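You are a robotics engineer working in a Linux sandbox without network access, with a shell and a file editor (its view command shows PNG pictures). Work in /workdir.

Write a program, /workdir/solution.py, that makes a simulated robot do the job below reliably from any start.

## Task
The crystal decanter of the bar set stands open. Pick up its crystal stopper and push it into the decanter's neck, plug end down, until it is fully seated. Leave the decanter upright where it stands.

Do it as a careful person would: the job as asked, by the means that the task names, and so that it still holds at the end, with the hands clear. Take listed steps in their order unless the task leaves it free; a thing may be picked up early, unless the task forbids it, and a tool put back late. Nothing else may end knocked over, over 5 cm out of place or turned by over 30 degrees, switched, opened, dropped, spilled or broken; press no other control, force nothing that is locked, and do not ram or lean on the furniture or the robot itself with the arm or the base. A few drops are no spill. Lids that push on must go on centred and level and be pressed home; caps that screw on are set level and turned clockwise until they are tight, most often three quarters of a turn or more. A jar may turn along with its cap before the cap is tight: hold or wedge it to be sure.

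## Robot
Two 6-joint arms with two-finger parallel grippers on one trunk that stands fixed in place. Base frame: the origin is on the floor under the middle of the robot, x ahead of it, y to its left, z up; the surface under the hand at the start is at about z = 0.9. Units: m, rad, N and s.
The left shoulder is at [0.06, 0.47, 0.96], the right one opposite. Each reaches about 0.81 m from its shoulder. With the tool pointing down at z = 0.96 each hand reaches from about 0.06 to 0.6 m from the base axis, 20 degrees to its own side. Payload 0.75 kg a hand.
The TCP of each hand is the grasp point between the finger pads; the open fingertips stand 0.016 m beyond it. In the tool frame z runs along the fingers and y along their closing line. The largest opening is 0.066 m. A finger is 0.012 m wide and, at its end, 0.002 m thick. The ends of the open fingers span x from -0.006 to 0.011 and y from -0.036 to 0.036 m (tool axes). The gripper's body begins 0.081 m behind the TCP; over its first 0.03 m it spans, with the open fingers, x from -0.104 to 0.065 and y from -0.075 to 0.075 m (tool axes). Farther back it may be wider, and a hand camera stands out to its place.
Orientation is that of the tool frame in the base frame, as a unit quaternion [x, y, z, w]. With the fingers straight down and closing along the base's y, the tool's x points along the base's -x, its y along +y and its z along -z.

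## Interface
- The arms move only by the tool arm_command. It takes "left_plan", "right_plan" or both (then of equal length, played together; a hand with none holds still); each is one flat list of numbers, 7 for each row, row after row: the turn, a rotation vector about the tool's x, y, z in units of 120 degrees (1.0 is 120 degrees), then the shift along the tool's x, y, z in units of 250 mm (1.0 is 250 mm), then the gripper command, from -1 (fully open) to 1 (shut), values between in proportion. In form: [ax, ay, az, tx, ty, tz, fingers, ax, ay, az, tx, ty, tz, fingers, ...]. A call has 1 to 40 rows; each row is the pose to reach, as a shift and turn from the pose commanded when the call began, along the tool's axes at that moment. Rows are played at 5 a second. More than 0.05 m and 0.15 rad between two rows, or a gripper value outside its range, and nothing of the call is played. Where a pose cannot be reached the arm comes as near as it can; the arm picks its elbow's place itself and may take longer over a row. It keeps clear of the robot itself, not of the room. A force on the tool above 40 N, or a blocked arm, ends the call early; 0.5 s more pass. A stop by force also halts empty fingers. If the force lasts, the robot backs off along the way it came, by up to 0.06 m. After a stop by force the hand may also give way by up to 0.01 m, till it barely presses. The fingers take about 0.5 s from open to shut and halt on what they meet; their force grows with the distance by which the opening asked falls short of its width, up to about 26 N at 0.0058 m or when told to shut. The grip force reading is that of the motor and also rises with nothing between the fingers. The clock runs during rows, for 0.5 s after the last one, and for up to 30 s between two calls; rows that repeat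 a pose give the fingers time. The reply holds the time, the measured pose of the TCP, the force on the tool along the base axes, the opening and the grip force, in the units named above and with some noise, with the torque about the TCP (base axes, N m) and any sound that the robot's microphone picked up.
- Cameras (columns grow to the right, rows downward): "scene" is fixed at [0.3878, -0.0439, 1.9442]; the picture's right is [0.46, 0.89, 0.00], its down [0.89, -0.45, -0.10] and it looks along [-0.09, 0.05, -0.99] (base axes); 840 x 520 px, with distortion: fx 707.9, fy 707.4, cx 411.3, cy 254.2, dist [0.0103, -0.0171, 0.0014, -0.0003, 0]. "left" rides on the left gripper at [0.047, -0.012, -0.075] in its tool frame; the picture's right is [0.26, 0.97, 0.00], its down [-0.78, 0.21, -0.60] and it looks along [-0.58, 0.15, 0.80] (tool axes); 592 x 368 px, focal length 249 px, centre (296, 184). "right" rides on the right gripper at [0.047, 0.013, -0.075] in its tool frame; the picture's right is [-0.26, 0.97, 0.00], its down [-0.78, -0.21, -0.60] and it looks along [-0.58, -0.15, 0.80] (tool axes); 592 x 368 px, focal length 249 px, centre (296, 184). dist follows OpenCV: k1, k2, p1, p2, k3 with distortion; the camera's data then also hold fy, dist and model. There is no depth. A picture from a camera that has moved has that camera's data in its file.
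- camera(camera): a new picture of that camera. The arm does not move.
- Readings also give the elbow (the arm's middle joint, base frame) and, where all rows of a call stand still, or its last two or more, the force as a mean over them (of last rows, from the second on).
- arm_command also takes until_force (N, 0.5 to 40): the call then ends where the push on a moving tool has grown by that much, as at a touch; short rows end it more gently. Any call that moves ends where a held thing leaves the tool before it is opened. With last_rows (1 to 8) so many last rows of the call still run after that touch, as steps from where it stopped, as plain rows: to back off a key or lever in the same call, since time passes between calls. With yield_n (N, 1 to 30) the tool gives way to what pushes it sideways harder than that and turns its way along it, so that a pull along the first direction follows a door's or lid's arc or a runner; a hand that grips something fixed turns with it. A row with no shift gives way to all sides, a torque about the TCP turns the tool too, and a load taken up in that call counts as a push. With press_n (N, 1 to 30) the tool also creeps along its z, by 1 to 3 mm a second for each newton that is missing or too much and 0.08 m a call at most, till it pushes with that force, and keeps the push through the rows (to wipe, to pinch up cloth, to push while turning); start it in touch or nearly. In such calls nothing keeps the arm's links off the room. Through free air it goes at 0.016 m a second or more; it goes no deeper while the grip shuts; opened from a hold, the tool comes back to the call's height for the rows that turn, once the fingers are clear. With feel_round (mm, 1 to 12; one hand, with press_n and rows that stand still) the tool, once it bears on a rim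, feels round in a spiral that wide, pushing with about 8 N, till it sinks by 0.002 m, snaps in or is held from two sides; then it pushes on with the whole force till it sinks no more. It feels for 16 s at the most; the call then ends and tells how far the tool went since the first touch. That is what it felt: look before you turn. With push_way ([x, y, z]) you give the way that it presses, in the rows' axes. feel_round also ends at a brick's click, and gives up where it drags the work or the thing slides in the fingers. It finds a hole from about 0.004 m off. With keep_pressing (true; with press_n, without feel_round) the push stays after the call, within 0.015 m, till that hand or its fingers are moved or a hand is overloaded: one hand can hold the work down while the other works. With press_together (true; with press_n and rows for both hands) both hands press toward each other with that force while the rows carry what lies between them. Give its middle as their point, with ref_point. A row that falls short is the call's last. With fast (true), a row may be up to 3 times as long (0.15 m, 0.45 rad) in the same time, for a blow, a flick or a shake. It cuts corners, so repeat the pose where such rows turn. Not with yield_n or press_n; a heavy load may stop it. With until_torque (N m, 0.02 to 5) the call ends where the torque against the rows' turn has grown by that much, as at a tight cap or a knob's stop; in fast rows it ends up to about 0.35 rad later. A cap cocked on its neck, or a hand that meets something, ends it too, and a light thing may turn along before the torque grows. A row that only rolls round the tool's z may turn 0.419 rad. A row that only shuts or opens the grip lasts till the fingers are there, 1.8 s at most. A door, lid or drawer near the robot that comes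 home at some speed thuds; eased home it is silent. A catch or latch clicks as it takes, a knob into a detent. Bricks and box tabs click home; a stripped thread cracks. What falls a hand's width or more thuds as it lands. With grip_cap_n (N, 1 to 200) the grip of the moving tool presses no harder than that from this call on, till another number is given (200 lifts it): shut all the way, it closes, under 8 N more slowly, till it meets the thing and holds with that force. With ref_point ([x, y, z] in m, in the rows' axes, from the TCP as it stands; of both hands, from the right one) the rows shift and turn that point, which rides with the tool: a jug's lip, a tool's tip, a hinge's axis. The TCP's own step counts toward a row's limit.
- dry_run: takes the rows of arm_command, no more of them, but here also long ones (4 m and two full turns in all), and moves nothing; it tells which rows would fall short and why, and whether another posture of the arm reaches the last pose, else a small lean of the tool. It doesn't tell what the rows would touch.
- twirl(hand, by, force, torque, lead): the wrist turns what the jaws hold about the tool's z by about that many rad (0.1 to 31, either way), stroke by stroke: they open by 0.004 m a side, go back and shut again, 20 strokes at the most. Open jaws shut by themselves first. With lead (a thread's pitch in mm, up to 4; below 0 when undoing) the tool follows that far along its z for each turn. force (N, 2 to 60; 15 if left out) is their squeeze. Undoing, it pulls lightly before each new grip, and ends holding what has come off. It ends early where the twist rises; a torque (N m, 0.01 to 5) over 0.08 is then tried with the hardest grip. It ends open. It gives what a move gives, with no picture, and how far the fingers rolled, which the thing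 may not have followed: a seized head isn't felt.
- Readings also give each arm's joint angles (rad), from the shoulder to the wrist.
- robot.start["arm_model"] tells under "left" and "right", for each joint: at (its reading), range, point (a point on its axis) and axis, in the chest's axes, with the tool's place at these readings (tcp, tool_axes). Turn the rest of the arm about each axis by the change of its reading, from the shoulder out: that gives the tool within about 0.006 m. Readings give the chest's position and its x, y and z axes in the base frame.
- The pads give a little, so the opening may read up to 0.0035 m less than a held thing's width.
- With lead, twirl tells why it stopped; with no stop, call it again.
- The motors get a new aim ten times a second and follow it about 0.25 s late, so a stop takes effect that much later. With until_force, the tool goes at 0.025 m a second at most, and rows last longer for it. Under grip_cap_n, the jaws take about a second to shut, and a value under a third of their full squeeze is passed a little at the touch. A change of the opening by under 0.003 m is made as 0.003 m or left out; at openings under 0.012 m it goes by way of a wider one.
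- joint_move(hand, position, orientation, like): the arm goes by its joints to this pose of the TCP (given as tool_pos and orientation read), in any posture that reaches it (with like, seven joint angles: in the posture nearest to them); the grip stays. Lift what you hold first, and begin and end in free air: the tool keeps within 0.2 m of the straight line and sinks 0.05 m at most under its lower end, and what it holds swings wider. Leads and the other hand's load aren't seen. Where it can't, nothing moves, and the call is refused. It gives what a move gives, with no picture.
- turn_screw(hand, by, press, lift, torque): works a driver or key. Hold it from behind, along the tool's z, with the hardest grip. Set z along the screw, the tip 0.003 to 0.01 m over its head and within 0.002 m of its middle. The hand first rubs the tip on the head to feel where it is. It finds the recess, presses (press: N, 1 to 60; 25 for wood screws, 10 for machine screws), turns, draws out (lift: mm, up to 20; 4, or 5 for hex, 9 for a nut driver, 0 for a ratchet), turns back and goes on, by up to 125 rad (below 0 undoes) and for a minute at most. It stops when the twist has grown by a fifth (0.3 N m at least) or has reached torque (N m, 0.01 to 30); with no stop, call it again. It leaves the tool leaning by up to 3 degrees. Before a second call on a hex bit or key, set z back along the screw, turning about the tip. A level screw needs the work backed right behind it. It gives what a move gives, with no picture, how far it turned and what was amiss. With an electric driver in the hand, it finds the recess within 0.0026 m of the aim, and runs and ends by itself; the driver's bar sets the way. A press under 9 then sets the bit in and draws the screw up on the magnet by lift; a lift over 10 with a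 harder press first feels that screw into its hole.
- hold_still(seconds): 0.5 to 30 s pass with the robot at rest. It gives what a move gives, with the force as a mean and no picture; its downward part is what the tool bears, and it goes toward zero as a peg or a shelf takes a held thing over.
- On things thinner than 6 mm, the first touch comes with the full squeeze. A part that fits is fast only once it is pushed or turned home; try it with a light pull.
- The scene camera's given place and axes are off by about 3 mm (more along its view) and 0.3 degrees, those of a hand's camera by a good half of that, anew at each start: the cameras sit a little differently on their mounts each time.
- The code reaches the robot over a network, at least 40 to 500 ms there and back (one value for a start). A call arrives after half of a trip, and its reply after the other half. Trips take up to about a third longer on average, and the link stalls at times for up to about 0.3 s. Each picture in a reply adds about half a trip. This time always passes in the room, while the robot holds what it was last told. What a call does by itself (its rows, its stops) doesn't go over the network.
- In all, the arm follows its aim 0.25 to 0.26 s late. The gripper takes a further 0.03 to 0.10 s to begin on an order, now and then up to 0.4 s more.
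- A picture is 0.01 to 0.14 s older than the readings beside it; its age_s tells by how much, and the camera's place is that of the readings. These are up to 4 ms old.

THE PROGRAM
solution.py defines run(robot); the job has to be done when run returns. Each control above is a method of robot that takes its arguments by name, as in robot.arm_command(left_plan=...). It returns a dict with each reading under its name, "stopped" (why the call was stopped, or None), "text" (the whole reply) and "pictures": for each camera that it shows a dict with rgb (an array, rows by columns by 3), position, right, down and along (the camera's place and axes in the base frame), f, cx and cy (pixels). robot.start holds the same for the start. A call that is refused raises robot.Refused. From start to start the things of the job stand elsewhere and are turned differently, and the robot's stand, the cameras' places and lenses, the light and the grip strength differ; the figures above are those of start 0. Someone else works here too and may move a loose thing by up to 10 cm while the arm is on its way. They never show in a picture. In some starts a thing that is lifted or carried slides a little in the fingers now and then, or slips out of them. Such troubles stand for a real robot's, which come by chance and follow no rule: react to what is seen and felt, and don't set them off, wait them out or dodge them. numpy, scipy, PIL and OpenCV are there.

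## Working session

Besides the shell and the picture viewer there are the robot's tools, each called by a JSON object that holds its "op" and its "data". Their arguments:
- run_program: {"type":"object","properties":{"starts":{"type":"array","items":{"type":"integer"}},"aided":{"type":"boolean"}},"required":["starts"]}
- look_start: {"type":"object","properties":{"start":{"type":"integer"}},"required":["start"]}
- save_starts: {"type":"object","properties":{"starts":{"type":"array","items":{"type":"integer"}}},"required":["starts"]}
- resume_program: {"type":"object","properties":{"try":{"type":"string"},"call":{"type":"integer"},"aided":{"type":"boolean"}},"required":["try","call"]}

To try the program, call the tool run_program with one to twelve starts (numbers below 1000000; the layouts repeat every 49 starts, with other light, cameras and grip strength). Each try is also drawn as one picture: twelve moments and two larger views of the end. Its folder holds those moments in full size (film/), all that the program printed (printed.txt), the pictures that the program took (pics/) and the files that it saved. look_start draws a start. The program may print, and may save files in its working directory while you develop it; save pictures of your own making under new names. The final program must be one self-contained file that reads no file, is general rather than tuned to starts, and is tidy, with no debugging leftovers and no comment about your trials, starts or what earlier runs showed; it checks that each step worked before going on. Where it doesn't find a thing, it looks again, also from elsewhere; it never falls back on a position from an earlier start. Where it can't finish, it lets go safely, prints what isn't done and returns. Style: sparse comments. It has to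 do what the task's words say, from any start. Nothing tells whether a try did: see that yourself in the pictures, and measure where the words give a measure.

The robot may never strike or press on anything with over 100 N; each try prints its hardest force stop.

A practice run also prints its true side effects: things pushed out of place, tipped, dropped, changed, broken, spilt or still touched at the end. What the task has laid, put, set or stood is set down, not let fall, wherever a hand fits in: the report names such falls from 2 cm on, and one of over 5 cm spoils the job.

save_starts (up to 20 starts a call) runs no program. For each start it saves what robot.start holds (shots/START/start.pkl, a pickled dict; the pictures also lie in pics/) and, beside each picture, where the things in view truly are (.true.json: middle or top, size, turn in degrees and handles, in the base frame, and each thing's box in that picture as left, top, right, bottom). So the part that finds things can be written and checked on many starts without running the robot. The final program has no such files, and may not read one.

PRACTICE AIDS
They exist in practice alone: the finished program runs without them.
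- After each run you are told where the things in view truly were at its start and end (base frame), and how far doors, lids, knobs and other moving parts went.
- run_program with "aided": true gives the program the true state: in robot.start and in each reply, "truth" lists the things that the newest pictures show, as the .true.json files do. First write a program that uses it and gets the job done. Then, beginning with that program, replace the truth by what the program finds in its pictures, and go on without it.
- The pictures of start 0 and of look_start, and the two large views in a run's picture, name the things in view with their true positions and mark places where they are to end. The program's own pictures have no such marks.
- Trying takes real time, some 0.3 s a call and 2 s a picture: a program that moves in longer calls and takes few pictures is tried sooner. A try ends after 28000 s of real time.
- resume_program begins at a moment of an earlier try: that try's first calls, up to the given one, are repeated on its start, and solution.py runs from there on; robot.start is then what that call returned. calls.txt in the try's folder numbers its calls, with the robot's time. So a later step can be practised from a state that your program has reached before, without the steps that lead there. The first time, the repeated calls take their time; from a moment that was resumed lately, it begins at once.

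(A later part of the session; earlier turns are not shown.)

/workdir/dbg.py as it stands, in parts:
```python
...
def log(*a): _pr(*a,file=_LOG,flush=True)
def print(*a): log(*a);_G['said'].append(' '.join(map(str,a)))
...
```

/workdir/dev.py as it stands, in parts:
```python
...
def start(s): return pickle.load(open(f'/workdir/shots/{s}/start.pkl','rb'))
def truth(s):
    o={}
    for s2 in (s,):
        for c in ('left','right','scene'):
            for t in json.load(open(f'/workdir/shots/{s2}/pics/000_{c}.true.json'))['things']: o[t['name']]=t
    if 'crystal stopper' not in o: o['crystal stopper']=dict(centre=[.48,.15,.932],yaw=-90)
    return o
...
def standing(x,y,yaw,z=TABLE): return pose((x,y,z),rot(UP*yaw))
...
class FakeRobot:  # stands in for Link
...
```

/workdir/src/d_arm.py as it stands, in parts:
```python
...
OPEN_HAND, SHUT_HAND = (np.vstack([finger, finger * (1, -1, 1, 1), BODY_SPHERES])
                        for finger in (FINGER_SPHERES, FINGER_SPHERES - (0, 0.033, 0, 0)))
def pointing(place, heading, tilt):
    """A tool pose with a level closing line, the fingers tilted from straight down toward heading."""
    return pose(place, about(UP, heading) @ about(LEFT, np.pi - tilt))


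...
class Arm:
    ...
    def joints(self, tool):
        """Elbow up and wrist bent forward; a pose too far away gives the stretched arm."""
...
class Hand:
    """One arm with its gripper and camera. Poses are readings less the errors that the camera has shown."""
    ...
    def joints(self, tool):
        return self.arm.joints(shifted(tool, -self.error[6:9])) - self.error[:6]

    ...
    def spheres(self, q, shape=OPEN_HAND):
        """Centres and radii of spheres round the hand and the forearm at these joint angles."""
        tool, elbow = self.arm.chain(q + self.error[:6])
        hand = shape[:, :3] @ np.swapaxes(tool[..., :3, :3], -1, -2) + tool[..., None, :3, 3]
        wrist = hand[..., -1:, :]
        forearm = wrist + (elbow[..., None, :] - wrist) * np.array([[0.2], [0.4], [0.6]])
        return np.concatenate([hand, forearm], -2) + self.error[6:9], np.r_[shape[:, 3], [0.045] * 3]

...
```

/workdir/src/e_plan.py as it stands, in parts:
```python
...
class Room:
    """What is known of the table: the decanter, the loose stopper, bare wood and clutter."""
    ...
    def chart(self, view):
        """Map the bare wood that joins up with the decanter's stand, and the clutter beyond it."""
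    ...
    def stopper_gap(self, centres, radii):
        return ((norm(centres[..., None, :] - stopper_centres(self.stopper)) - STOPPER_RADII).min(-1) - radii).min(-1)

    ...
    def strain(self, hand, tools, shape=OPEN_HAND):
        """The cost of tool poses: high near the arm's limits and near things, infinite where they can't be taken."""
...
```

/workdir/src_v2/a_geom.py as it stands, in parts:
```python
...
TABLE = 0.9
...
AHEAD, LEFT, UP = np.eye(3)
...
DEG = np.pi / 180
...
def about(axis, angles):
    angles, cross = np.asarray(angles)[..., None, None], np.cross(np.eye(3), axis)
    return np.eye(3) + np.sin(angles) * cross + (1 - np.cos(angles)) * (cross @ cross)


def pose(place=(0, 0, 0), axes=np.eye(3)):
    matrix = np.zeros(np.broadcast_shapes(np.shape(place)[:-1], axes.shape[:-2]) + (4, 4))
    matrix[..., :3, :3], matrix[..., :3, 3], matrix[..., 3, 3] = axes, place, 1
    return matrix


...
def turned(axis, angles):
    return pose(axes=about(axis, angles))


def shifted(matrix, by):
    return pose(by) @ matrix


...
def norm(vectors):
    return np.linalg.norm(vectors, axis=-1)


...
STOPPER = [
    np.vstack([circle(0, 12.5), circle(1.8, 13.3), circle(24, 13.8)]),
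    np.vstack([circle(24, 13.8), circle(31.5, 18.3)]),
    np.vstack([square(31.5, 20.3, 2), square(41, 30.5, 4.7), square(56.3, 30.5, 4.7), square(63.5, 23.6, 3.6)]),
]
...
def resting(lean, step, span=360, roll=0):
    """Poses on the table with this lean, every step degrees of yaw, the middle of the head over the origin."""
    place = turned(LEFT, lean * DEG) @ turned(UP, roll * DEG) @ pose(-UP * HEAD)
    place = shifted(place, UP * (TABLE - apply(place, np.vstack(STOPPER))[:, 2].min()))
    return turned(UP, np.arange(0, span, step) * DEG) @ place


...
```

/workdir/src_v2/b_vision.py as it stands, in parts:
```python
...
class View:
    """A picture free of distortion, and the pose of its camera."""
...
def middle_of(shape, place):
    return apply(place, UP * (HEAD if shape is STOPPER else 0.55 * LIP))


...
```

{"op": "run_program", "data": {"starts": [26,28,31,32,34,35,36,37,38,40], "aided": true}}

```text
start 26: the program ran to its end; ended at 86 s after 41 calls; force stops 0; side effects: none; picture: runs/031_start26/film.png
truly, at the start (base frame, m): crystal decanter middle [0.401, -0.005, 0.994], turned -142.0 degrees; felt buffing block middle [0.625, 0.415, 0.916], turned -15.0 degrees; sticky notes middle [0.585, 0.305, 0.905], turned -108.0 degrees; crystal stopper middle [0.43, 0.1, 0.932], turned -90.0 degrees
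truly, at the end (base frame, m): crystal decanter middle [0.401, -0.005, 0.994], turned -142.0 degrees
truly, parts that move: tablet lid turns from 0 (shut) to 126 (open) degrees: 126.5 at the start, 126.5 to 126.5 on the way, 126.5 at the end
sur; picL; insL; v; preL; on_; The stopper is seated. | ([0.401, -0.005, 1.099], 0)

start 28: the program ran to its end; ended at 86 s after 40 calls; force stops 0; side effects: none; picture: runs/031_start28/film.png
truly, at the start (base frame, m): crystal decanter middle [0.456, -0.03, 0.994], turned 134.0 degrees; crystal stopper middle [0.43, 0.15, 0.932], turned -90.0 degrees
truly, at the end (base frame, m): crystal decanter middle [0.456, -0.03, 0.994], turned 134.0 degrees
truly, parts that move: tablet lid turns from 0 (shut) to 126 (open) degrees: 126.5 at the start, 126.5 to 126.5 on the way, 126.5 at the end
sur; picL; insL; v; preL; on_; The stopper is seated. | ([0.456, -0.03, 1.099], 0)

start 31: the program ran to its end; ended at 1390 s after 516 calls; force stops 0; side effects: decanter/cap on the floor; picture: runs/031_start31/film.png
truly, at the start (base frame, m): crystal decanter middle [0.503, -0.18, 0.994], turned 8.0 degrees; crystal stopper middle [0.48, 0.1, 0.932], turned -90.0 degrees
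truly, at the end (base frame, m): crystal decanter middle [0.503, -0.18, 0.994], turned 8.0 degrees
truly, parts that move: tablet lid turns from 0 (shut) to 126 (open) degrees: 126.5 at the start, 126.5 to 126.5 on the way, 126.5 at the end; copy key slides from 0 (shut) to 2 (open) mm: -0 at the start, -0 to -0 on the way, -0 at the end; paste key slides from 0 (shut) to 2 (open) mm: -0 at the start, -0 to -0 on the way, -0 at the end; find key slides from 0 (shut) to 2 (open) mm: -0 at the start, -0 to -0 on the way, -0 at the end; back key slides from 0 (shut) to 2 (open) mm: -0 at the start, -0 to -0 on the way, -0 at the end; bright key slides from 0 (shut) to 2 (open) mm: -0 at the start, -0 to -0 on the way, -0 at the end; play key slides from 0 (shut) to 2 (open) mm: -0 at the start, -0 to -0 on the way, -0 at the end; dim key slides from 0 (shut) to 2 (open) mm: -0 at the start, -0 to -0 on the way, -0 at the end
sur; picL; setL; picR; insR; Trouble: the stopper slipped out of the fingers.; sur; picL; setL; thud; Trouble: the stopper slipped out of the fingers.; sur; nud; Trouble: no hand can get at the stopper.; sur; nud; Trouble: no hand can get at the stopper.; sur; nud; Trouble: no hand can get at the stopper.; sur; Trouble: the stopper can't be found.; sur; nud; Trouble: no hand can get at the stopper.; Not done: the stopper is not seated in the decanter. | ([0.338, -0.072, 0.959], 179)

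start 32: the program ran to its end; ended at 389 s after 157 calls; force stops 0; side effects: none; picture: runs/031_start32/film.png
truly, at the start (base frame, m): crystal decanter middle [0.456, -0.205, 0.994], turned 5.0 degrees; felt buffing block middle [0.625, 0.415, 0.916], turned -15.0 degrees; sticky notes middle [0.585, 0.305, 0.905], turned -108.0 degrees; crystal stopper middle [0.43, 0.1, 0.932], turned -90.0 degrees
truly, at the end (base frame, m): crystal decanter middle [0.456, -0.205, 0.994], turned 5.0 degrees; crystal stopper middle [0.456, -0.205, 1.099], turned 125.0 degrees
truly, parts that move: tablet lid turns from 0 (shut) to 126 (open) degrees: 126.5 at the start, 126.5 to 126.5 on the way, 126.5 at the end; escape key slides from 0 (shut) to 2 (open) mm: -0 at the start, -0 to -0 on the way, -0 at the end; dim key slides from 0 (shut) to 2 (open) mm: -0 at the start, -0 to -0 on the way, -0 at the end; bright key slides from 0 (shut) to 2 (open) mm: -0 at the start, -0 to -0 on the way, -0 at the end; find key slides from 0 (shut) to 2 (open) mm: -0 at the start, -0 to -0 on the way, -0 at the end; copy key slides from 0 (shut) to 2 (open) mm: -0 at the start, -0 to -0 on the way, -0 at the end; paste key slides from 0 (shut) to 2 (open) mm: -0 at the start, -0 to -0 on the way, -0 at the end; back key slides from 0 (shut) to 2 (open) mm: -0 at the start, -0 to -0 on the way, -0 at the end
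sur; picR; insR; Trouble: the stopper slipped out of the fingers.; sur; nud; sur; nud; sur; nud; sur; picL; setL; picR; insR; Trouble: the stopper slipped out of the fingers.; sur; picR; insR; v; preR; on_; The stopper is seated. | ([0.456, -0.205, 1.099], 0)

start 34: the program ran to its end; ended at 136 s after 66 calls; force stops 0; side effects: none; picture: runs/031_start34/film.png
truly, at the start (base frame, m): crystal decanter middle [0.38, -0.107, 0.994], turned 174.0 degrees; sticky notes middle [0.585, 0.355, 0.905], turned -108.0 degrees; felt buffing block middle [0.625, 0.465, 0.916], turned -15.0 degrees; crystal stopper middle [0.43, 0.15, 0.932], turned -90.0 degrees
truly, at the end (base frame, m): crystal decanter middle [0.38, -0.107, 0.994], turned 174.0 degrees; crystal stopper middle [0.38, -0.107, 1.099], turned -136.0 degrees; sticky notes middle [0.585, 0.355, 0.905], turned -108.0 degrees
truly, parts that move: tablet lid turns from 0 (shut) to 126 (open) degrees: 126.5 at the start, 126.5 to 126.5 on the way, 126.5 at the end
sur; picL; setL; picR; insR; v; preR; on_; The stopper is seated. | ([0.38, -0.107, 1.099], 0)

start 35: the program ran to its end; ended at 151 s after 66 calls; force stops 0; side effects: none; picture: runs/031_start35/film.png
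truly, at the start (base frame, m): crystal decanter middle [0.373, -0.159, 0.994], turned 156.0 degrees; sticky notes middle [0.535, 0.355, 0.905], turned -108.0 degrees; felt buffing block middle [0.575, 0.465, 0.916], turned -15.0 degrees; crystal stopper middle [0.38, 0.15, 0.932], turned -90.0 degrees; cut glass tumbler middle [0.628, -0.274, 0.958], turned -69.0 degrees; leather coaster middle [0.63, -0.275, 0.911], turned -90.0 degrees
truly, at the end (base frame, m): crystal decanter middle [0.373, -0.159, 0.994], turned 156.0 degrees; crystal stopper middle [0.373, -0.159, 1.099], turned -136.0 degrees; sticky notes middle [0.535, 0.355, 0.905], turned -108.0 degrees; felt buffing block middle [0.575, 0.465, 0.916], turned -15.0 degrees
truly, parts that move: tablet lid turns from 0 (shut) to 126 (open) degrees: 126.5 at the start, 126.5 to 126.5 on the way, 126.5 at the end
sur; picL; setL; picR; insR; v; preR; on_; The stopper is seated. | ([0.373, -0.159, 1.099], 0)

start 36: the program ran to its end; ended at 121 s after 59 calls; force stops 0; side effects: none; picture: runs/031_start36/film.png
truly, at the start (base frame, m): crystal decanter middle [0.317, -0.128, 0.994], turned -179.0 degrees; sticky notes middle [0.535, 0.355, 0.905], turned -108.0 degrees; felt buffing block middle [0.575, 0.465, 0.916], turned -15.0 degrees; crystal stopper middle [0.38, 0.15, 0.932], turned -90.0 degrees; granite tooling slab middle [0.605, 0.675, 0.92], turned -90.0 degrees; cut glass tumbler middle [0.628, -0.274, 0.958], turned -69.0 degrees
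truly, at the end (base frame, m): crystal decanter middle [0.317, -0.128, 0.994], turned -179.0 degrees; crystal stopper middle [0.317, -0.128, 1.099], turned -36.0 degrees; sticky notes middle [0.535, 0.355, 0.905], turned -108.0 degrees; felt buffing block middle [0.575, 0.465, 0.916], turned -15.0 degrees
truly, parts that move: tablet lid turns from 0 (shut) to 126 (open) degrees: 126.5 at the start, 126.5 to 126.5 on the way, 126.5 at the end
sur; picL; setL; picR; insR; v; preR; on_; The stopper is seated. | ([0.317, -0.128, 1.099], 0)

start 37: the program ran to its end; ended at 152 s after 65 calls; force stops 0; side effects: none; picture: runs/031_start37/film.png
truly, at the start (base frame, m): crystal decanter middle [0.42, -0.002, 0.994], turned -19.0 degrees; crystal stopper middle [0.48, 0.2, 0.932], turned -90.0 degrees
truly, at the end (base frame, m): crystal decanter middle [0.42, -0.002, 0.994], turned -19.0 degrees
truly, parts that move: tablet lid turns from 0 (shut) to 126 (open) degrees: 126.5 at the start, 126.5 to 126.5 on the way, 126.5 at the end
sur; picL; setL; Trouble: the stopper slipped out of the fingers.; sur; picL; insL; v; preL; on_; The stopper is seated. | ([0.42, -0.002, 1.099], 0)

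start 38: the program ran to its end; ended at 120 s after 61 calls; force stops 0; side effects: none; picture: runs/031_start38/film.png
truly, at the start (base frame, m): crystal decanter middle [0.513, -0.08, 0.994], turned 98.0 degrees; crystal stopper middle [0.48, 0.15, 0.932], turned -90.0 degrees; sticky notes middle [0.635, 0.355, 0.905], turned -108.0 degrees; felt buffing block middle [0.675, 0.465, 0.916], turned -15.0 degrees
truly, at the end (base frame, m): crystal decanter middle [0.513, -0.08, 0.994], turned 98.0 degrees
truly, parts that move: tablet lid turns from 0 (shut) to 126 (open) degrees: 126.5 at the start, 126.5 to 126.5 on the way, 126.5 at the end
sur; picL; setL; picR; insR; v; preR; on_; The stopper is seated. | ([0.513, -0.08, 1.099], 0)

start 40: the program ran to its end; ended at 141 s after 65 calls; force stops 0; side effects: none; picture: runs/031_start40/film.png
truly, at the start (base frame, m): crystal decanter middle [0.359, -0.136, 0.994], turned 124.0 degrees; crystal stopper middle [0.43, 0.1, 0.932], turned -90.0 degrees; felt buffing block middle [0.625, 0.415, 0.916], turned -15.0 degrees; sticky notes middle [0.585, 0.305, 0.905], turned -108.0 degrees
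truly, at the end (base frame, m): crystal decanter middle [0.359, -0.136, 0.994], turned 124.0 degrees; crystal stopper middle [0.359, -0.136, 1.099], turned -130.0 degrees
truly, parts that move: tablet lid turns from 0 (shut) to 126 (open) degrees: 126.5 at the start, 126.5 to 126.5 on the way, 126.5 at the end
sur; picL; setL; picR; insR; v; preR; on_; The stopper is seated. | ([0.359, -0.136, 1.099], 0)
```

```bash
cd /workdir && grep -v -E "tile|settle|fit pick|search" runs/031_start31/log.txt | cut -c1-200 | sed -n '5,75p'; cat > slips.py <<'E'
import sys,glob,re,numpy as np
np.set_printoptions(precision=3,suppress=True)
num=lambda s:np.array([float(x) for x in re.findall(r'-?\d+\.?\d*',s)])
for d in sorted(glob.glob('runs/*_start*/log.txt')):
    L=open(d).read().split('\n');step=''
    for i,l in enumerate(L):
        if l.startswith('== '): step=l.split()[1]
        if 'slipped out' in l:
            c=[x for x in L[max(0,i-3):i] if x.startswith('    call')]
            if not c: continue
            p=num(re.findall(r'\[.*?\]',c[-1])[0]);e=None
            for m in L[i:]:
                if m.startswith('== pick') and e is not None: break
                if 'TRUE sto' in m: e=m;break
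            if e: q=num(re.findall(r'\[.*?\]',e)[0]);print(d[5:-8],step,p,'->',q,'d %.0f'%(1000*np.hypot(*(q-p)[:2])),(1000*(q-p)[:2]).round(),e.split()[6])
            else: print(d[5:-8],step,p,'-> lost')
E
python slips.py
```

```text
  identify D [ 506.4 -182.3 1004. ] ['0.32'] [ 506.4 -181.3 1004. ] 0
    TRUE sto [0.48, 0.1, 0.932] y-90.0 t0 dec [0.503, -0.18, 0.994] y8.0 t0
  look left placed [ 2.7 -3.1  0.6 -0.8 -0.2  0.7]
  identify S [483.3  98.7 948.7] ['0.40', '0.16', '0.20', '0.18', '0.19'] [483.5  98.8 948.7] 0
== pick t 21.4 call 7 left (array([ 0. ,  0. , 48.7]), 150)
  look left placed [ 0.3  0.6  0.2  0.2  0.4 -0. ]
  look left placed [-0.1 -0.1 -0.2 -0.  -0.  -0. ]
  look left - [0. 0. 0. 0. 0. 0.]
    TRUE sto [0.478, 0.101, 0.959] y-90.0 t2 dec [0.503, -0.18, 0.994] y8.0 t0
  look left - [0. 0. 0. 0. 0. 0.] held 0.43 d [-0.3  0.3 -0. ] [ 0.2  0.1 -0.2] at [480.5 100.1 927.4]
== set_down t 43.6 call 20 left (array([460.,  30., 900.]), 0)
    TRUE sto [0.458, 0.031, 0.992] y-150.0 t1 dec [0.503, -0.18, 0.994] y8.0 t0
  look left placed [ 0.2 -0.1 -0.1 -0.  -0.   0. ] held 0.37 d [0.  0.1 0.1] [ 0.1  0.  -0.2] at [461.8  29.8 960.4]
    call 24 t 53.9 [0.4564, 0.0312, 0.9487] [-1.1, 1.1, 6.9] 0.0604 
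    call 26 t 57.8 [0.4568, 0.0311, 0.9487] [-2.4, 1.4, -1.7] 0.066 
    call 27 t 59.3 [0.4552, 0.0331, 0.9531] [-0.4, 2.4, -8.8] 0.066 
    call 28 t 61.0 [0.4578, 0.0298, 0.9689] [-1.6, 1.3, -9.8] 0.066 
    call 29 t 62.9 [0.4557, 0.0318, 0.9931] [-1.6, 2.3, -9.4] 0.066 
    call 30 t 64.8 [0.4484, 0.0445, 1.0224] [14.2, -16.1, 1.9] 0.066 
== pick t 64.8 call 30 right (array([ 0. ,  0. , 48.7]), 140)
    TRUE sto [0.457, 0.03, 0.932] y-150.0 t0 dec [0.503, -0.18, 0.994] y8.0 t0
  look right placed [-1.4 -1.1 -1.1  0.1  0.1  0.1]
  look right placed [ 0.3 -0.2  0.  -0.  -0.1  0. ]
  look right - [0. 0. 0. 0. 0. 0.]
    TRUE sto [0.457, 0.031, 0.96] y-150.0 t2 dec [0.503, -0.18, 0.994] y8.0 t0
  look right - [0. 0. 0. 0. 0. 0.] held 0.43 d [-2.2  0.8  1. ] [-0.1  0.3  0. ] at [460.6  29.2 928. ]
== insert t 89.5 call 41 right
    call 42 t 92.6 [0.4096, -0.0301, 1.0977] [0.6, 1.7, 2.1] 0.0 stopped in row 8 (right hand): the held thing left the tool; the commanded pose is now the measured one
Trouble: the stopper slipped out of the fingers.
    call 43 t 94.0 [0.4091, -0.0298, 1.1058] [-10.2, -14.3, -8.6] 0.0 
    call 44 t 95.7 [0.4089, -0.0294, 1.1218] [-9.3, -16.4, -9.6] 0.0 
    call 45 t 97.6 [0.4086, -0.0291, 1.1484] [-10.8, -17.2, -11.8] 0.0 
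== survey t 100.5 call 46
    TRUE dec [0.503, -0.18, 0.994] y8.0 t0
    TRUE sto [0.337, -0.074, 0.932] y50.0 t180 dec [0.503, -0.18, 0.994] y8.0 t0
  look right placed [ 0.1  0.5 -0.2  0.   0.1  0.1]
  identify D [ 506.5 -181.7 1004. ] ['0.32'] [ 506.5 -181.5 1004. ] 0
  look right placed [ 0.8 -0.7  0.5 -0.2  0.1  0. ]
  identify S [342.5 -77.6 930. ] ['0.15', '0.35', '0.19', '0.19', '0.17'] [341.4 -76.2 914.8] 180
== pick t 115.2 call 52 left (array([ 0. ,  9.2, 39.5]), 45)
  look left placed [ 0.  -1.   0.3 -0.  -0.1 -0. ]
  look left placed [0.1 0.4 0.4 0.  0.  0.1]
  look left - [0. 0. 0. 0. 0. 0.]
    TRUE sto [0.338, -0.072, 0.959] y51.0 t179 dec [0.503, -0.18, 0.994] y8.0 t0
  look left - [0. 0. 0. 0. 0. 0.] held 0.30 d [-0.8  0.4  0.4] [0.2 0.4 0.2] at [342.7 -75.  990.9]
== set_down t 145.7 call 66 left (array([453.8, 281.3, 941.5]), 102)
    call 67 t 148.2 [0.3391, -0.0539, 1.0019] [-4.7, 12.1, -4.5] 0.0 heard: thud | stopped in row 5 (left hand): the held thing left the tool; the commanded pose is now the measured one
Trouble: the stopper slipped out of the fingers.
    call 68 t 149.7 [0.339, -0.0539, 1.0075] [2.6, -7.4, -1.9] 0.0 
    call 69 t 151.4 [0.3392, -0.0533, 1.0189] [0.2, 2.4, -9.3] 0.0 
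    call 70 t 153.5 [0.3387, -0.0542, 1.0514] [1.6, 0.2, -9.5] 0.0 
== survey t 155.6 call 71
    TRUE dec [0.503, -0.18, 0.994] y8.0 t0
  look right placed [ 0.   0.6  0.4  0.1 -0.   0. ]
  identify D [ 506.4 -181.6 1004. ] ['0.31'] [ 506.9 -181.4 1004. ] 0
  look right placed [ 0.5 -0.4 -0.1 -0.   0.2 -0. ]
  identify S [ 241.6 -236.9  930. ] ['0.02', '0.00', '0.00', '0.00', '0.00'] [ 259.3 -265.1  946.9] 11
  look left placed [ 0.1  0.  -0.6 -0.   0.  -0. ]
  identify S [469.7  99.2 930. ] ['0.00', '0.00', '0.00', '0.00', '0.00']
  look left placed [ 0.1  0.8  0.3 -0.   0.   0.1]
  identify S [710.7 191.7 948.7] ['0.05', '0.01', '0.02', '0.03', '0.03'] [749.1 154.3 948.7] 0
  look right placed [ 0.3 -0.1  0.1 -0.  -0.1  0.1]
  identify S [ 489.  -220.7  931. ] ['0.18', '0.20', '0.17', '0.17', '0.16'] [ 491.  -199.2  914.8] 180
  look left placed [ 0.1 -1.  -0.7  0.2  0.1 -0.1]
  look right NOT PLACED [0. 0. 0. 0. 0. 0.]
  look right NOT PLACED [0. 0. 0. 0. 0. 0.]
  identify S [ 656.6 -306.3  914.8] ['0.14', '0.07', '0.00', '0.00', '0.00'] [ 693.9 -343.8  948.7] 0
  look left placed [-0.1 -0.1  0.6 -0.1 -0.1 -0. ]
  identify S [709.3  44.5 914.8] ['0.17', '0.22', '0.18', '0.21', '0.18'] [753.7  57.9 916. ] 173
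  look right NOT PLACED [0. 0. 0. 0. 0. 0.]
  look right NOT PLACED [0. 0. 0. 0. 0. 0.]
022_start15 insert [0.43  0.093 1.083] -> [0.439 0.102 0.927] d 13 [9. 9.] t57
022_start16 set_down [0.428 0.149 1.026] -> [0.433 0.133 0.924] d 17 [  5. -16.] t65
022_start2 insert [0.386 0.015 1.093] -> [0.419 0.085 0.924] d 77 [33. 70.] t65
023_start19 insert [0.353 0.116 1.032] -> [0.344 0.108 0.924] d 11 [-9. -8.] t65
023_start19 insert [0.351 0.115 1.033] -> [0.322 0.104 0.93 ] d 31 [-29. -11.] t90
023_start19 set_down [0.364 0.124 1.016] -> [0.336 0.06  0.932] d 70 [-28. -64.] t180
023_start19 press [ 0.385 -0.1    1.1  ] -> [ 0.464 -0.235  0.924] d 156 [  79. -135.] t65
023_start24 pick [0.475 0.196 0.99 ] -> [0.483 0.201 0.932] d 9 [8. 5.] t0
023_start24 set_down [0.396 0.114 1.017] -> [0.4   0.105 0.924] d 10 [ 4. -9.] t65
028_start25 pick [0.533 0.161 0.979] -> [0.531 0.151 0.932] d 10 [ -2. -10.] t0
031_start31 insert [ 0.41  -0.03   1.098] -> [ 0.337 -0.074  0.932] d 85 [-73. -44.] t180
031_start31 set_down [ 0.339 -0.054  1.002] -> lost
031_start32 insert [0.394 0.043 1.081] -> [0.456 0.109 0.924] d 90 [62. 66.] t65
031_start32 insert [0.368 0.015 1.067] -> [0.374 0.042 0.927] d 28 [ 6. 28.] t57
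031_start37 set_down [0.473 0.197 0.976] -> [0.48  0.211 0.924] d 16 [ 7. 14.] t65
```

View /workdir/runs/031_start31/film.png

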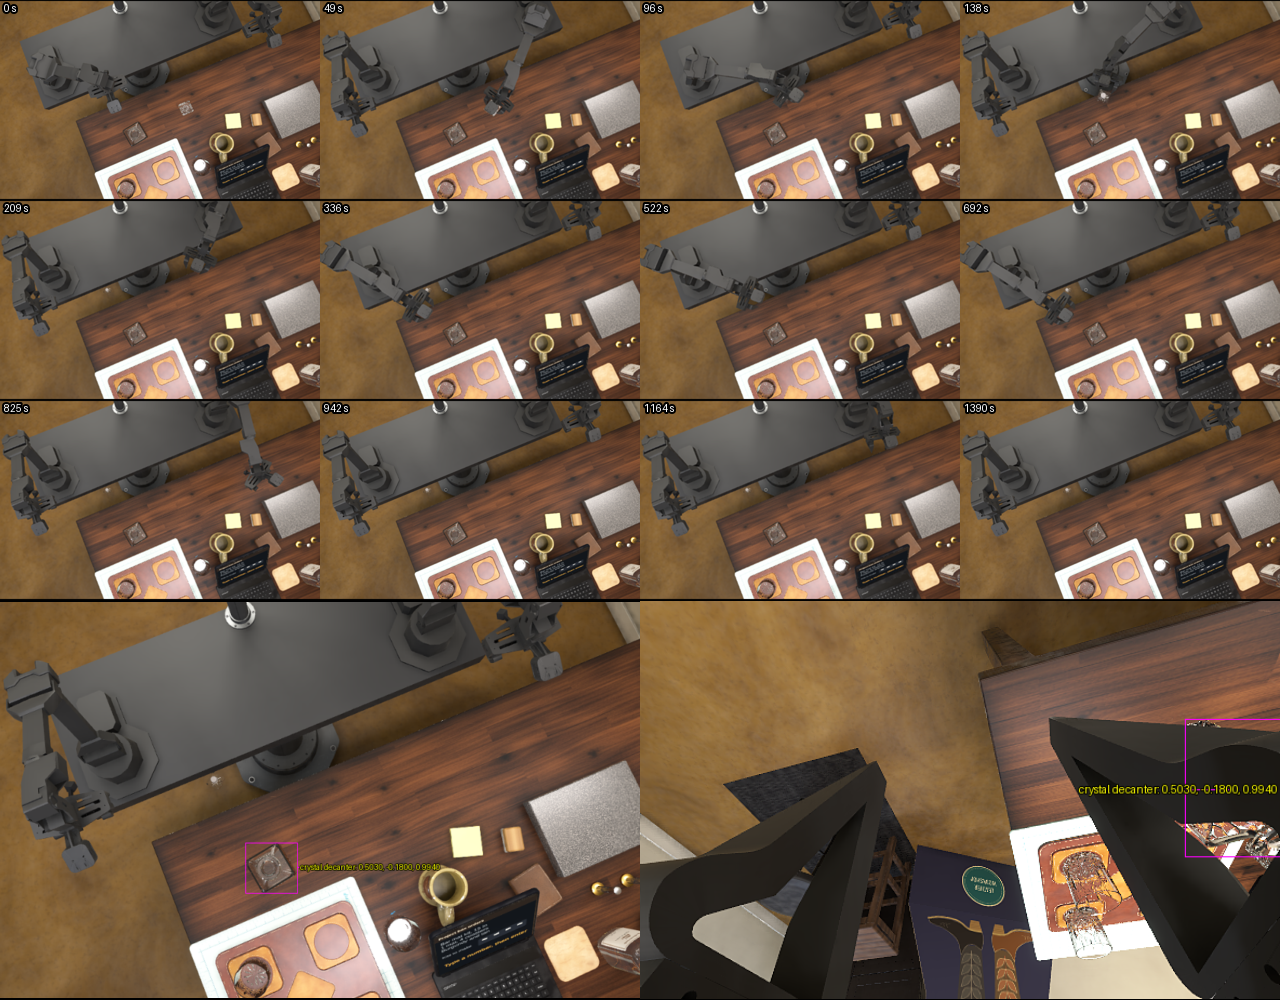

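```bash
cd /workdir && grep -E "^==|TRUE|Trouble|identify S|call .* 0.0 $" runs/031_start32/log.txt | cut -c1-150 | sed -n '8,50p'; cat > t11.py <<'E'
from dev import *
rng=np.random.default_rng(1)
for s in (0,6,30,36,42,48):
    r=FakeRobot(s);T=truth(s);v=View(r.start['pictures']['scene'])
    room=Room();t=T['crystal decanter'];room.decanter=standing(*t['centre'][:2],t['yaw']*DEG);room.stopper=standing(*T['crystal stopper']['centre'][:2],0)
    room.chart(v);hands=[Hand(r,n) for n in ('left','right')]
    for ang in (0,90,180,270):
        xy=room.decanter[:2,3]+.1*np.array([np.cos(ang*DEG),np.sin(ang*DEG)])
        room.stopper=pose((*xy,0))@turned(UP,rng.uniform(0,6.3))@resting(66.3,360)[0]
        o=''
        for hand in hands:
            head = middle_of(STOPPER, room.stopper) * (1, 1, 0) + UP * (TABLE + 0.03)
            way, heading, tilt, back = np.array(list(itertools.product(range(0, 360, 15), range(0, 360, 20), (0, 20, 40), (0.055, 0.07, 0.085)))).T
            ways = about(UP, way * DEG) @ AHEAD
            first, last = (pointing(head + ways * reach, heading * DEG, tilt * DEG) for reach in (-back[:, None], 0.03))
            path = np.array([shifted(first, UP * 0.09), shifted(first, UP * 0.04), first, (first + last) / 2, last])
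            st=np.isfinite(room.strain(hand, path, SHUT_HAND))
            sg=~(room.stopper_gap(*hand.spheres(hand.joints(path[:3]), SHUT_HAND)) < 0.003).any(0)
            outward = (head - room.decanter[:3, 3]) * (1, 1, 0);ow=ways @ outward >= -0.1 * norm(outward)
            o+='  %s strain %s all %d sg %d ow %d  st&sg %d st&ow %d all3 %d'%(hand.name[0],st.sum(1),st.all(0).sum(),sg.sum(),ow.sum(),(st.all(0)&sg).sum(),(st.all(0)&ow).sum(),(st.all(0)&ow&sg).sum())
        print(s,ang,o)
E
python t11.py
```

```text
== insert t 48.2 call 19 right
Trouble: the stopper slipped out of the fingers.
    call 21 t 52.7 [0.3941, 0.0435, 1.0897] [-15.5, -16.6, -8.5] 0.0 
    call 22 t 54.3 [0.394, 0.0439, 1.1048] [-15.8, -17.8, -9.5] 0.0 
    call 23 t 56.1 [0.3942, 0.044, 1.1311] [-17.8, -18.0, -11.8] 0.0 
== survey t 58.6 call 24
    TRUE dec [0.456, -0.205, 0.994] y5.0 t0
    TRUE sto [0.456, 0.109, 0.924] y-131.0 t65 dec [0.456, -0.205, 0.994] y5.0 t0
  identify S [466.6 102.9 930. ] ['0.18', '0.18', '0.41', '0.34', '0.23'] [473.9  99.4 931. ] 66
== nudge t 77.7 call 31
    call 37 t 98.1 [0.4969, 0.1039, 0.927] [-13.1, 11.8, 1.1] 0.0 
== survey t 105.3 call 39
    TRUE dec [0.456, -0.205, 0.994] y5.0 t0
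    TRUE sto [0.512, 0.124, 0.924] y-112.0 t65 dec [0.456, -0.205, 0.994] y5.0 t0
  identify S [527.8 119.9 930. ] ['0.18', '0.17', '0.44', '0.36', '0.24'] [532.9 119.3 931. ] 66
== nudge t 123.8 call 46
    call 52 t 145.2 [0.526, 0.1421, 0.9241] [13.5, -14.2, -2.0] 0.0 
== survey t 152.5 call 54
    TRUE dec [0.456, -0.205, 0.994] y5.0 t0
    TRUE sto [0.524, 0.199, 0.924] y-134.0 t65 dec [0.456, -0.205, 0.994] y5.0 t0
  identify S [536.5 191.7 930. ] ['0.18', '0.17', '0.43', '0.36', '0.22'] [540.4 189.  931. ] 66
== nudge t 170.2 call 61
    call 67 t 192.9 [0.5207, 0.2082, 0.9294] [13.8, -13.6, -1.5] 0.0 
== survey t 200.3 call 69
    TRUE sto [0.527, 0.253, 0.924] y168.0 t65 dec [0.456, -0.205, 0.994] y5.0 t0
  identify S [529.6 244.3 930. ] ['0.20', '0.21', '0.40', '0.26', '0.25'] [529.3 238.7 931. ] 66
== pick t 217.6 call 76 left (array([ 0. ,  0. , 48.7]), 120)
    TRUE sto [0.527, 0.255, 0.956] y168.0 t65 dec [0.456, -0.205, 0.994] y5.0 t0
== set_down t 238.8 call 88 left (array([400.,  60., 900.]), 0)
    TRUE sto [0.394, 0.057, 0.993] y-105.0 t0 dec [0.456, -0.205, 0.994] y5.0 t0
== pick t 261.6 call 98 right (array([ 0. ,  0. , 48.7]), 145)
    TRUE sto [0.393, 0.058, 0.932] y-106.0 t0 dec [0.456, -0.205, 0.994] y5.0 t0
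    TRUE sto [0.391, 0.057, 0.957] y-106.0 t2 dec [0.456, -0.205, 0.994] y5.0 t0
== insert t 286.6 call 109 right
Trouble: the stopper slipped out of the fingers.
    call 111 t 290.6 [0.3682, 0.0136, 1.0745] [-11.6, -17.7, -8.7] 0.0 
    call 112 t 292.2 [0.3677, 0.0145, 1.0931] [-13.9, -17.5, -9.8] 0.0 
    call 113 t 293.9 [0.3681, 0.0159, 1.1164] [-14.2, -18.6, -12.1] 0.0 
== survey t 295.9 call 114
    TRUE dec [0.456, -0.205, 0.994] y5.0 t0
    TRUE sto [0.374, 0.042, 0.927] y-86.0 t57 dec [0.456, -0.205, 0.994] y5.0 t0
  identify S [370.5  37.4 930. ] ['0.18', '0.21', '0.26', '0.19', '0.43'] [366.9  35.8 937.6] 56
== pick t 315.2 call 121 right (array([ 0. ,  2.9, 52.8]), 145)
0 0   l strain [3 4 0 0 0] all 0 sg 3796 ow 2106  st&sg 0 st&ow 0 all3 0  r strain [139  99  98   0   0] all 0 sg 1224 ow 2106  st&sg 0 st&ow 0 all3 0
0 90   l strain [523 616 521  97 126] all 0 sg 1292 ow 2106  st&sg 0 st&ow 0 all3 0  r strain [196 110  83   0   0] all 0 sg 1220 ow 2106  st&sg 0 st&ow 0 all3 0
0 180   l strain [271 297 273  65  93] all 0 sg 2184 ow 2106  st&sg 0 st&ow 0 all3 0  r strain [1677 1084  830  132  171] all 0 sg 1898 ow 2106  st&sg 0 st&ow 0 all3 0
0 270   l strain [0 0 0 0 0] all 0 sg 3888 ow 2106  st&sg 0 st&ow 0 all3 0  r strain [1644 1072  836  114  162] all 0 sg 1879 ow 2106  st&sg 0 st&ow 0 all3 0
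6 0   l strain [134 109  90   0   0] all 0 sg 1322 ow 2106  st&sg 0 st&ow 0 all3 0  r strain [246 160 143   0   9] all 0 sg 1224 ow 2106  st&sg 0 st&ow 0 all3 0
6 90   l strain [1663 1117  872  131  174] all 0 sg 1790 ow 2106  st&sg 0 st&ow 0 all3 0  r strain [57 34 23  0  0] all 0 sg 1247 ow 2106  st&sg 0 st&ow 0 all3 0
6 180   l strain [1143  847  713  135  162] all 0 sg 1526 ow 2106  st&sg 0 st&ow 0 all3 0  r strain [1431 1002  799  155  198] all 0 sg 1780 ow 2106  st&sg 0 st&ow 0 all3 0
6 270   l strain [21  9  3  0  0] all 0 sg 2198 ow 2106  st&sg 0 st&ow 0 all3 0  r strain [1724 1137  863  136  168] all 0 sg 1904 ow 2106  st&sg 0 st&ow 0 all3 0
30 0   l strain [8 7 5 0 0] all 0 sg 3691 ow 2106  st&sg 0 st&ow 0 all3 0  r strain [115  77  67   0   0] all 0 sg 1267 ow 2106  st&sg 0 st&ow 0 all3 0
30 90   l strain [742 726 601  68 132] all 0 sg 1198 ow 2106  st&sg 0 st&ow 0 all3 0  r strain [117  80  62   0   0] all 0 sg 1232 ow 2106  st&sg 0 st&ow 0 all3 0
30 180   l strain [415 415 364  42  87] all 0 sg 1432 ow 2106  st&sg 0 st&ow 0 all3 0  r strain [1625 1037  782   73  147] all 0 sg 1813 ow 2106  st&sg 0 st&ow 0 all3 0
30 270   l strain [0 0 0 0 0] all 0 sg 3826 ow 2106  st&sg 0 st&ow 0 all3 0  r strain [1621 1024  775   68  141] all 0 sg 1820 ow 2106  st&sg 0 st&ow 0 all3 0
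36 0   l strain [38 37 18  0  0] all 0 sg 3189 ow 2106  st&sg 0 st&ow 0 all3 0  r strain [790 550 510  49  60] all 0 sg 1711 ow 2106  st&sg 0 st&ow 0 all3 0
36 90   l strain [1234 1014  850  154  210] all 0 sg 1293 ow 2106  st&sg 0 st&ow 0 all3 0  r strain [556 350 307  12  42] all 0 sg 1657 ow 2106  st&sg 0 st&ow 0 all3 0
36 180   l strain [394 365 321  63  84] all 0 sg 1321 ow 2106  st&sg 0 st&ow 0 all3 0  r strain [1682 1094  856  150  180] all 0 sg 1965 ow 2106  st&sg 0 st&ow 0 all3 0
36 270   l strain [0 0 0 0 0] all 0 sg 3716 ow 2106  st&sg 0 st&ow 0 all3 0  r strain [1746 1150  872  144  186] all 0 sg 1965 ow 2106  st&sg 0 st&ow 0 all3 0
42 0   l strain [2 3 1 0 0] all 0 sg 3815 ow 2106  st&sg 0 st&ow 0 all3 0  r strain [298 209 178   9  12] all 0 sg 1299 ow 2106  st&sg 0 st&ow 0 all3 0
42 90   l strain [489 606 538  69 117] all 0 sg 1348 ow 2106  st&sg 0 st&ow 0 all3 0  r strain [352 200 185   4   6] all 0 sg 1326 ow 2106  st&sg 0 st&ow 0 all3 0
42 180   l strain [227 257 223  36  66] all 0 sg 2395 ow 2106  st&sg 0 st&ow 0 all3 0  r strain [1751 1090  818   88  156] all 0 sg 1954 ow 2106  st&sg 0 st&ow 0 all3 0
42 270   l strain [0 0 0 0 0] all 0 sg 3888 ow 2106  st&sg 0 st&ow 0 all3 0  r strain [1728 1067  809   75  138] all 0 sg 1949 ow 2106  st&sg 0 st&ow 0 all3 0
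48 0   l strain [52 39 23  0  0] all 0 sg 2364 ow 2106  st&sg 0 st&ow 0 all3 0  r strain [24 21 15  0  0] all 0 sg 3059 ow 2106  st&sg 0 st&ow 0 all3 0
48 90   l strain [1417  978  762   91  153] all 0 sg 1584 ow 2106  st&sg 0 st&ow 0 all3 0  r strain [8 4 3 0 0] all 0 sg 3349 ow 2106  st&sg 0 st&ow 0 all3 0
48 180   l strain [1254  911  744   93  147] all 0 sg 1465 ow 2106  st&sg 0 st&ow 0 all3 0  r strain [974 718 576  68 111] all 0 sg 1263 ow 2106  st&sg 0 st&ow 0 all3 0
48 270   l strain [22 14 11  0  0] all 0 sg 2588 ow 2106  st&sg 0 st&ow 0 all3 0  r strain [1247  933  753   92  159] all 0 sg 1335 ow 2106  st&sg 0 st&ow 0 all3 0
```

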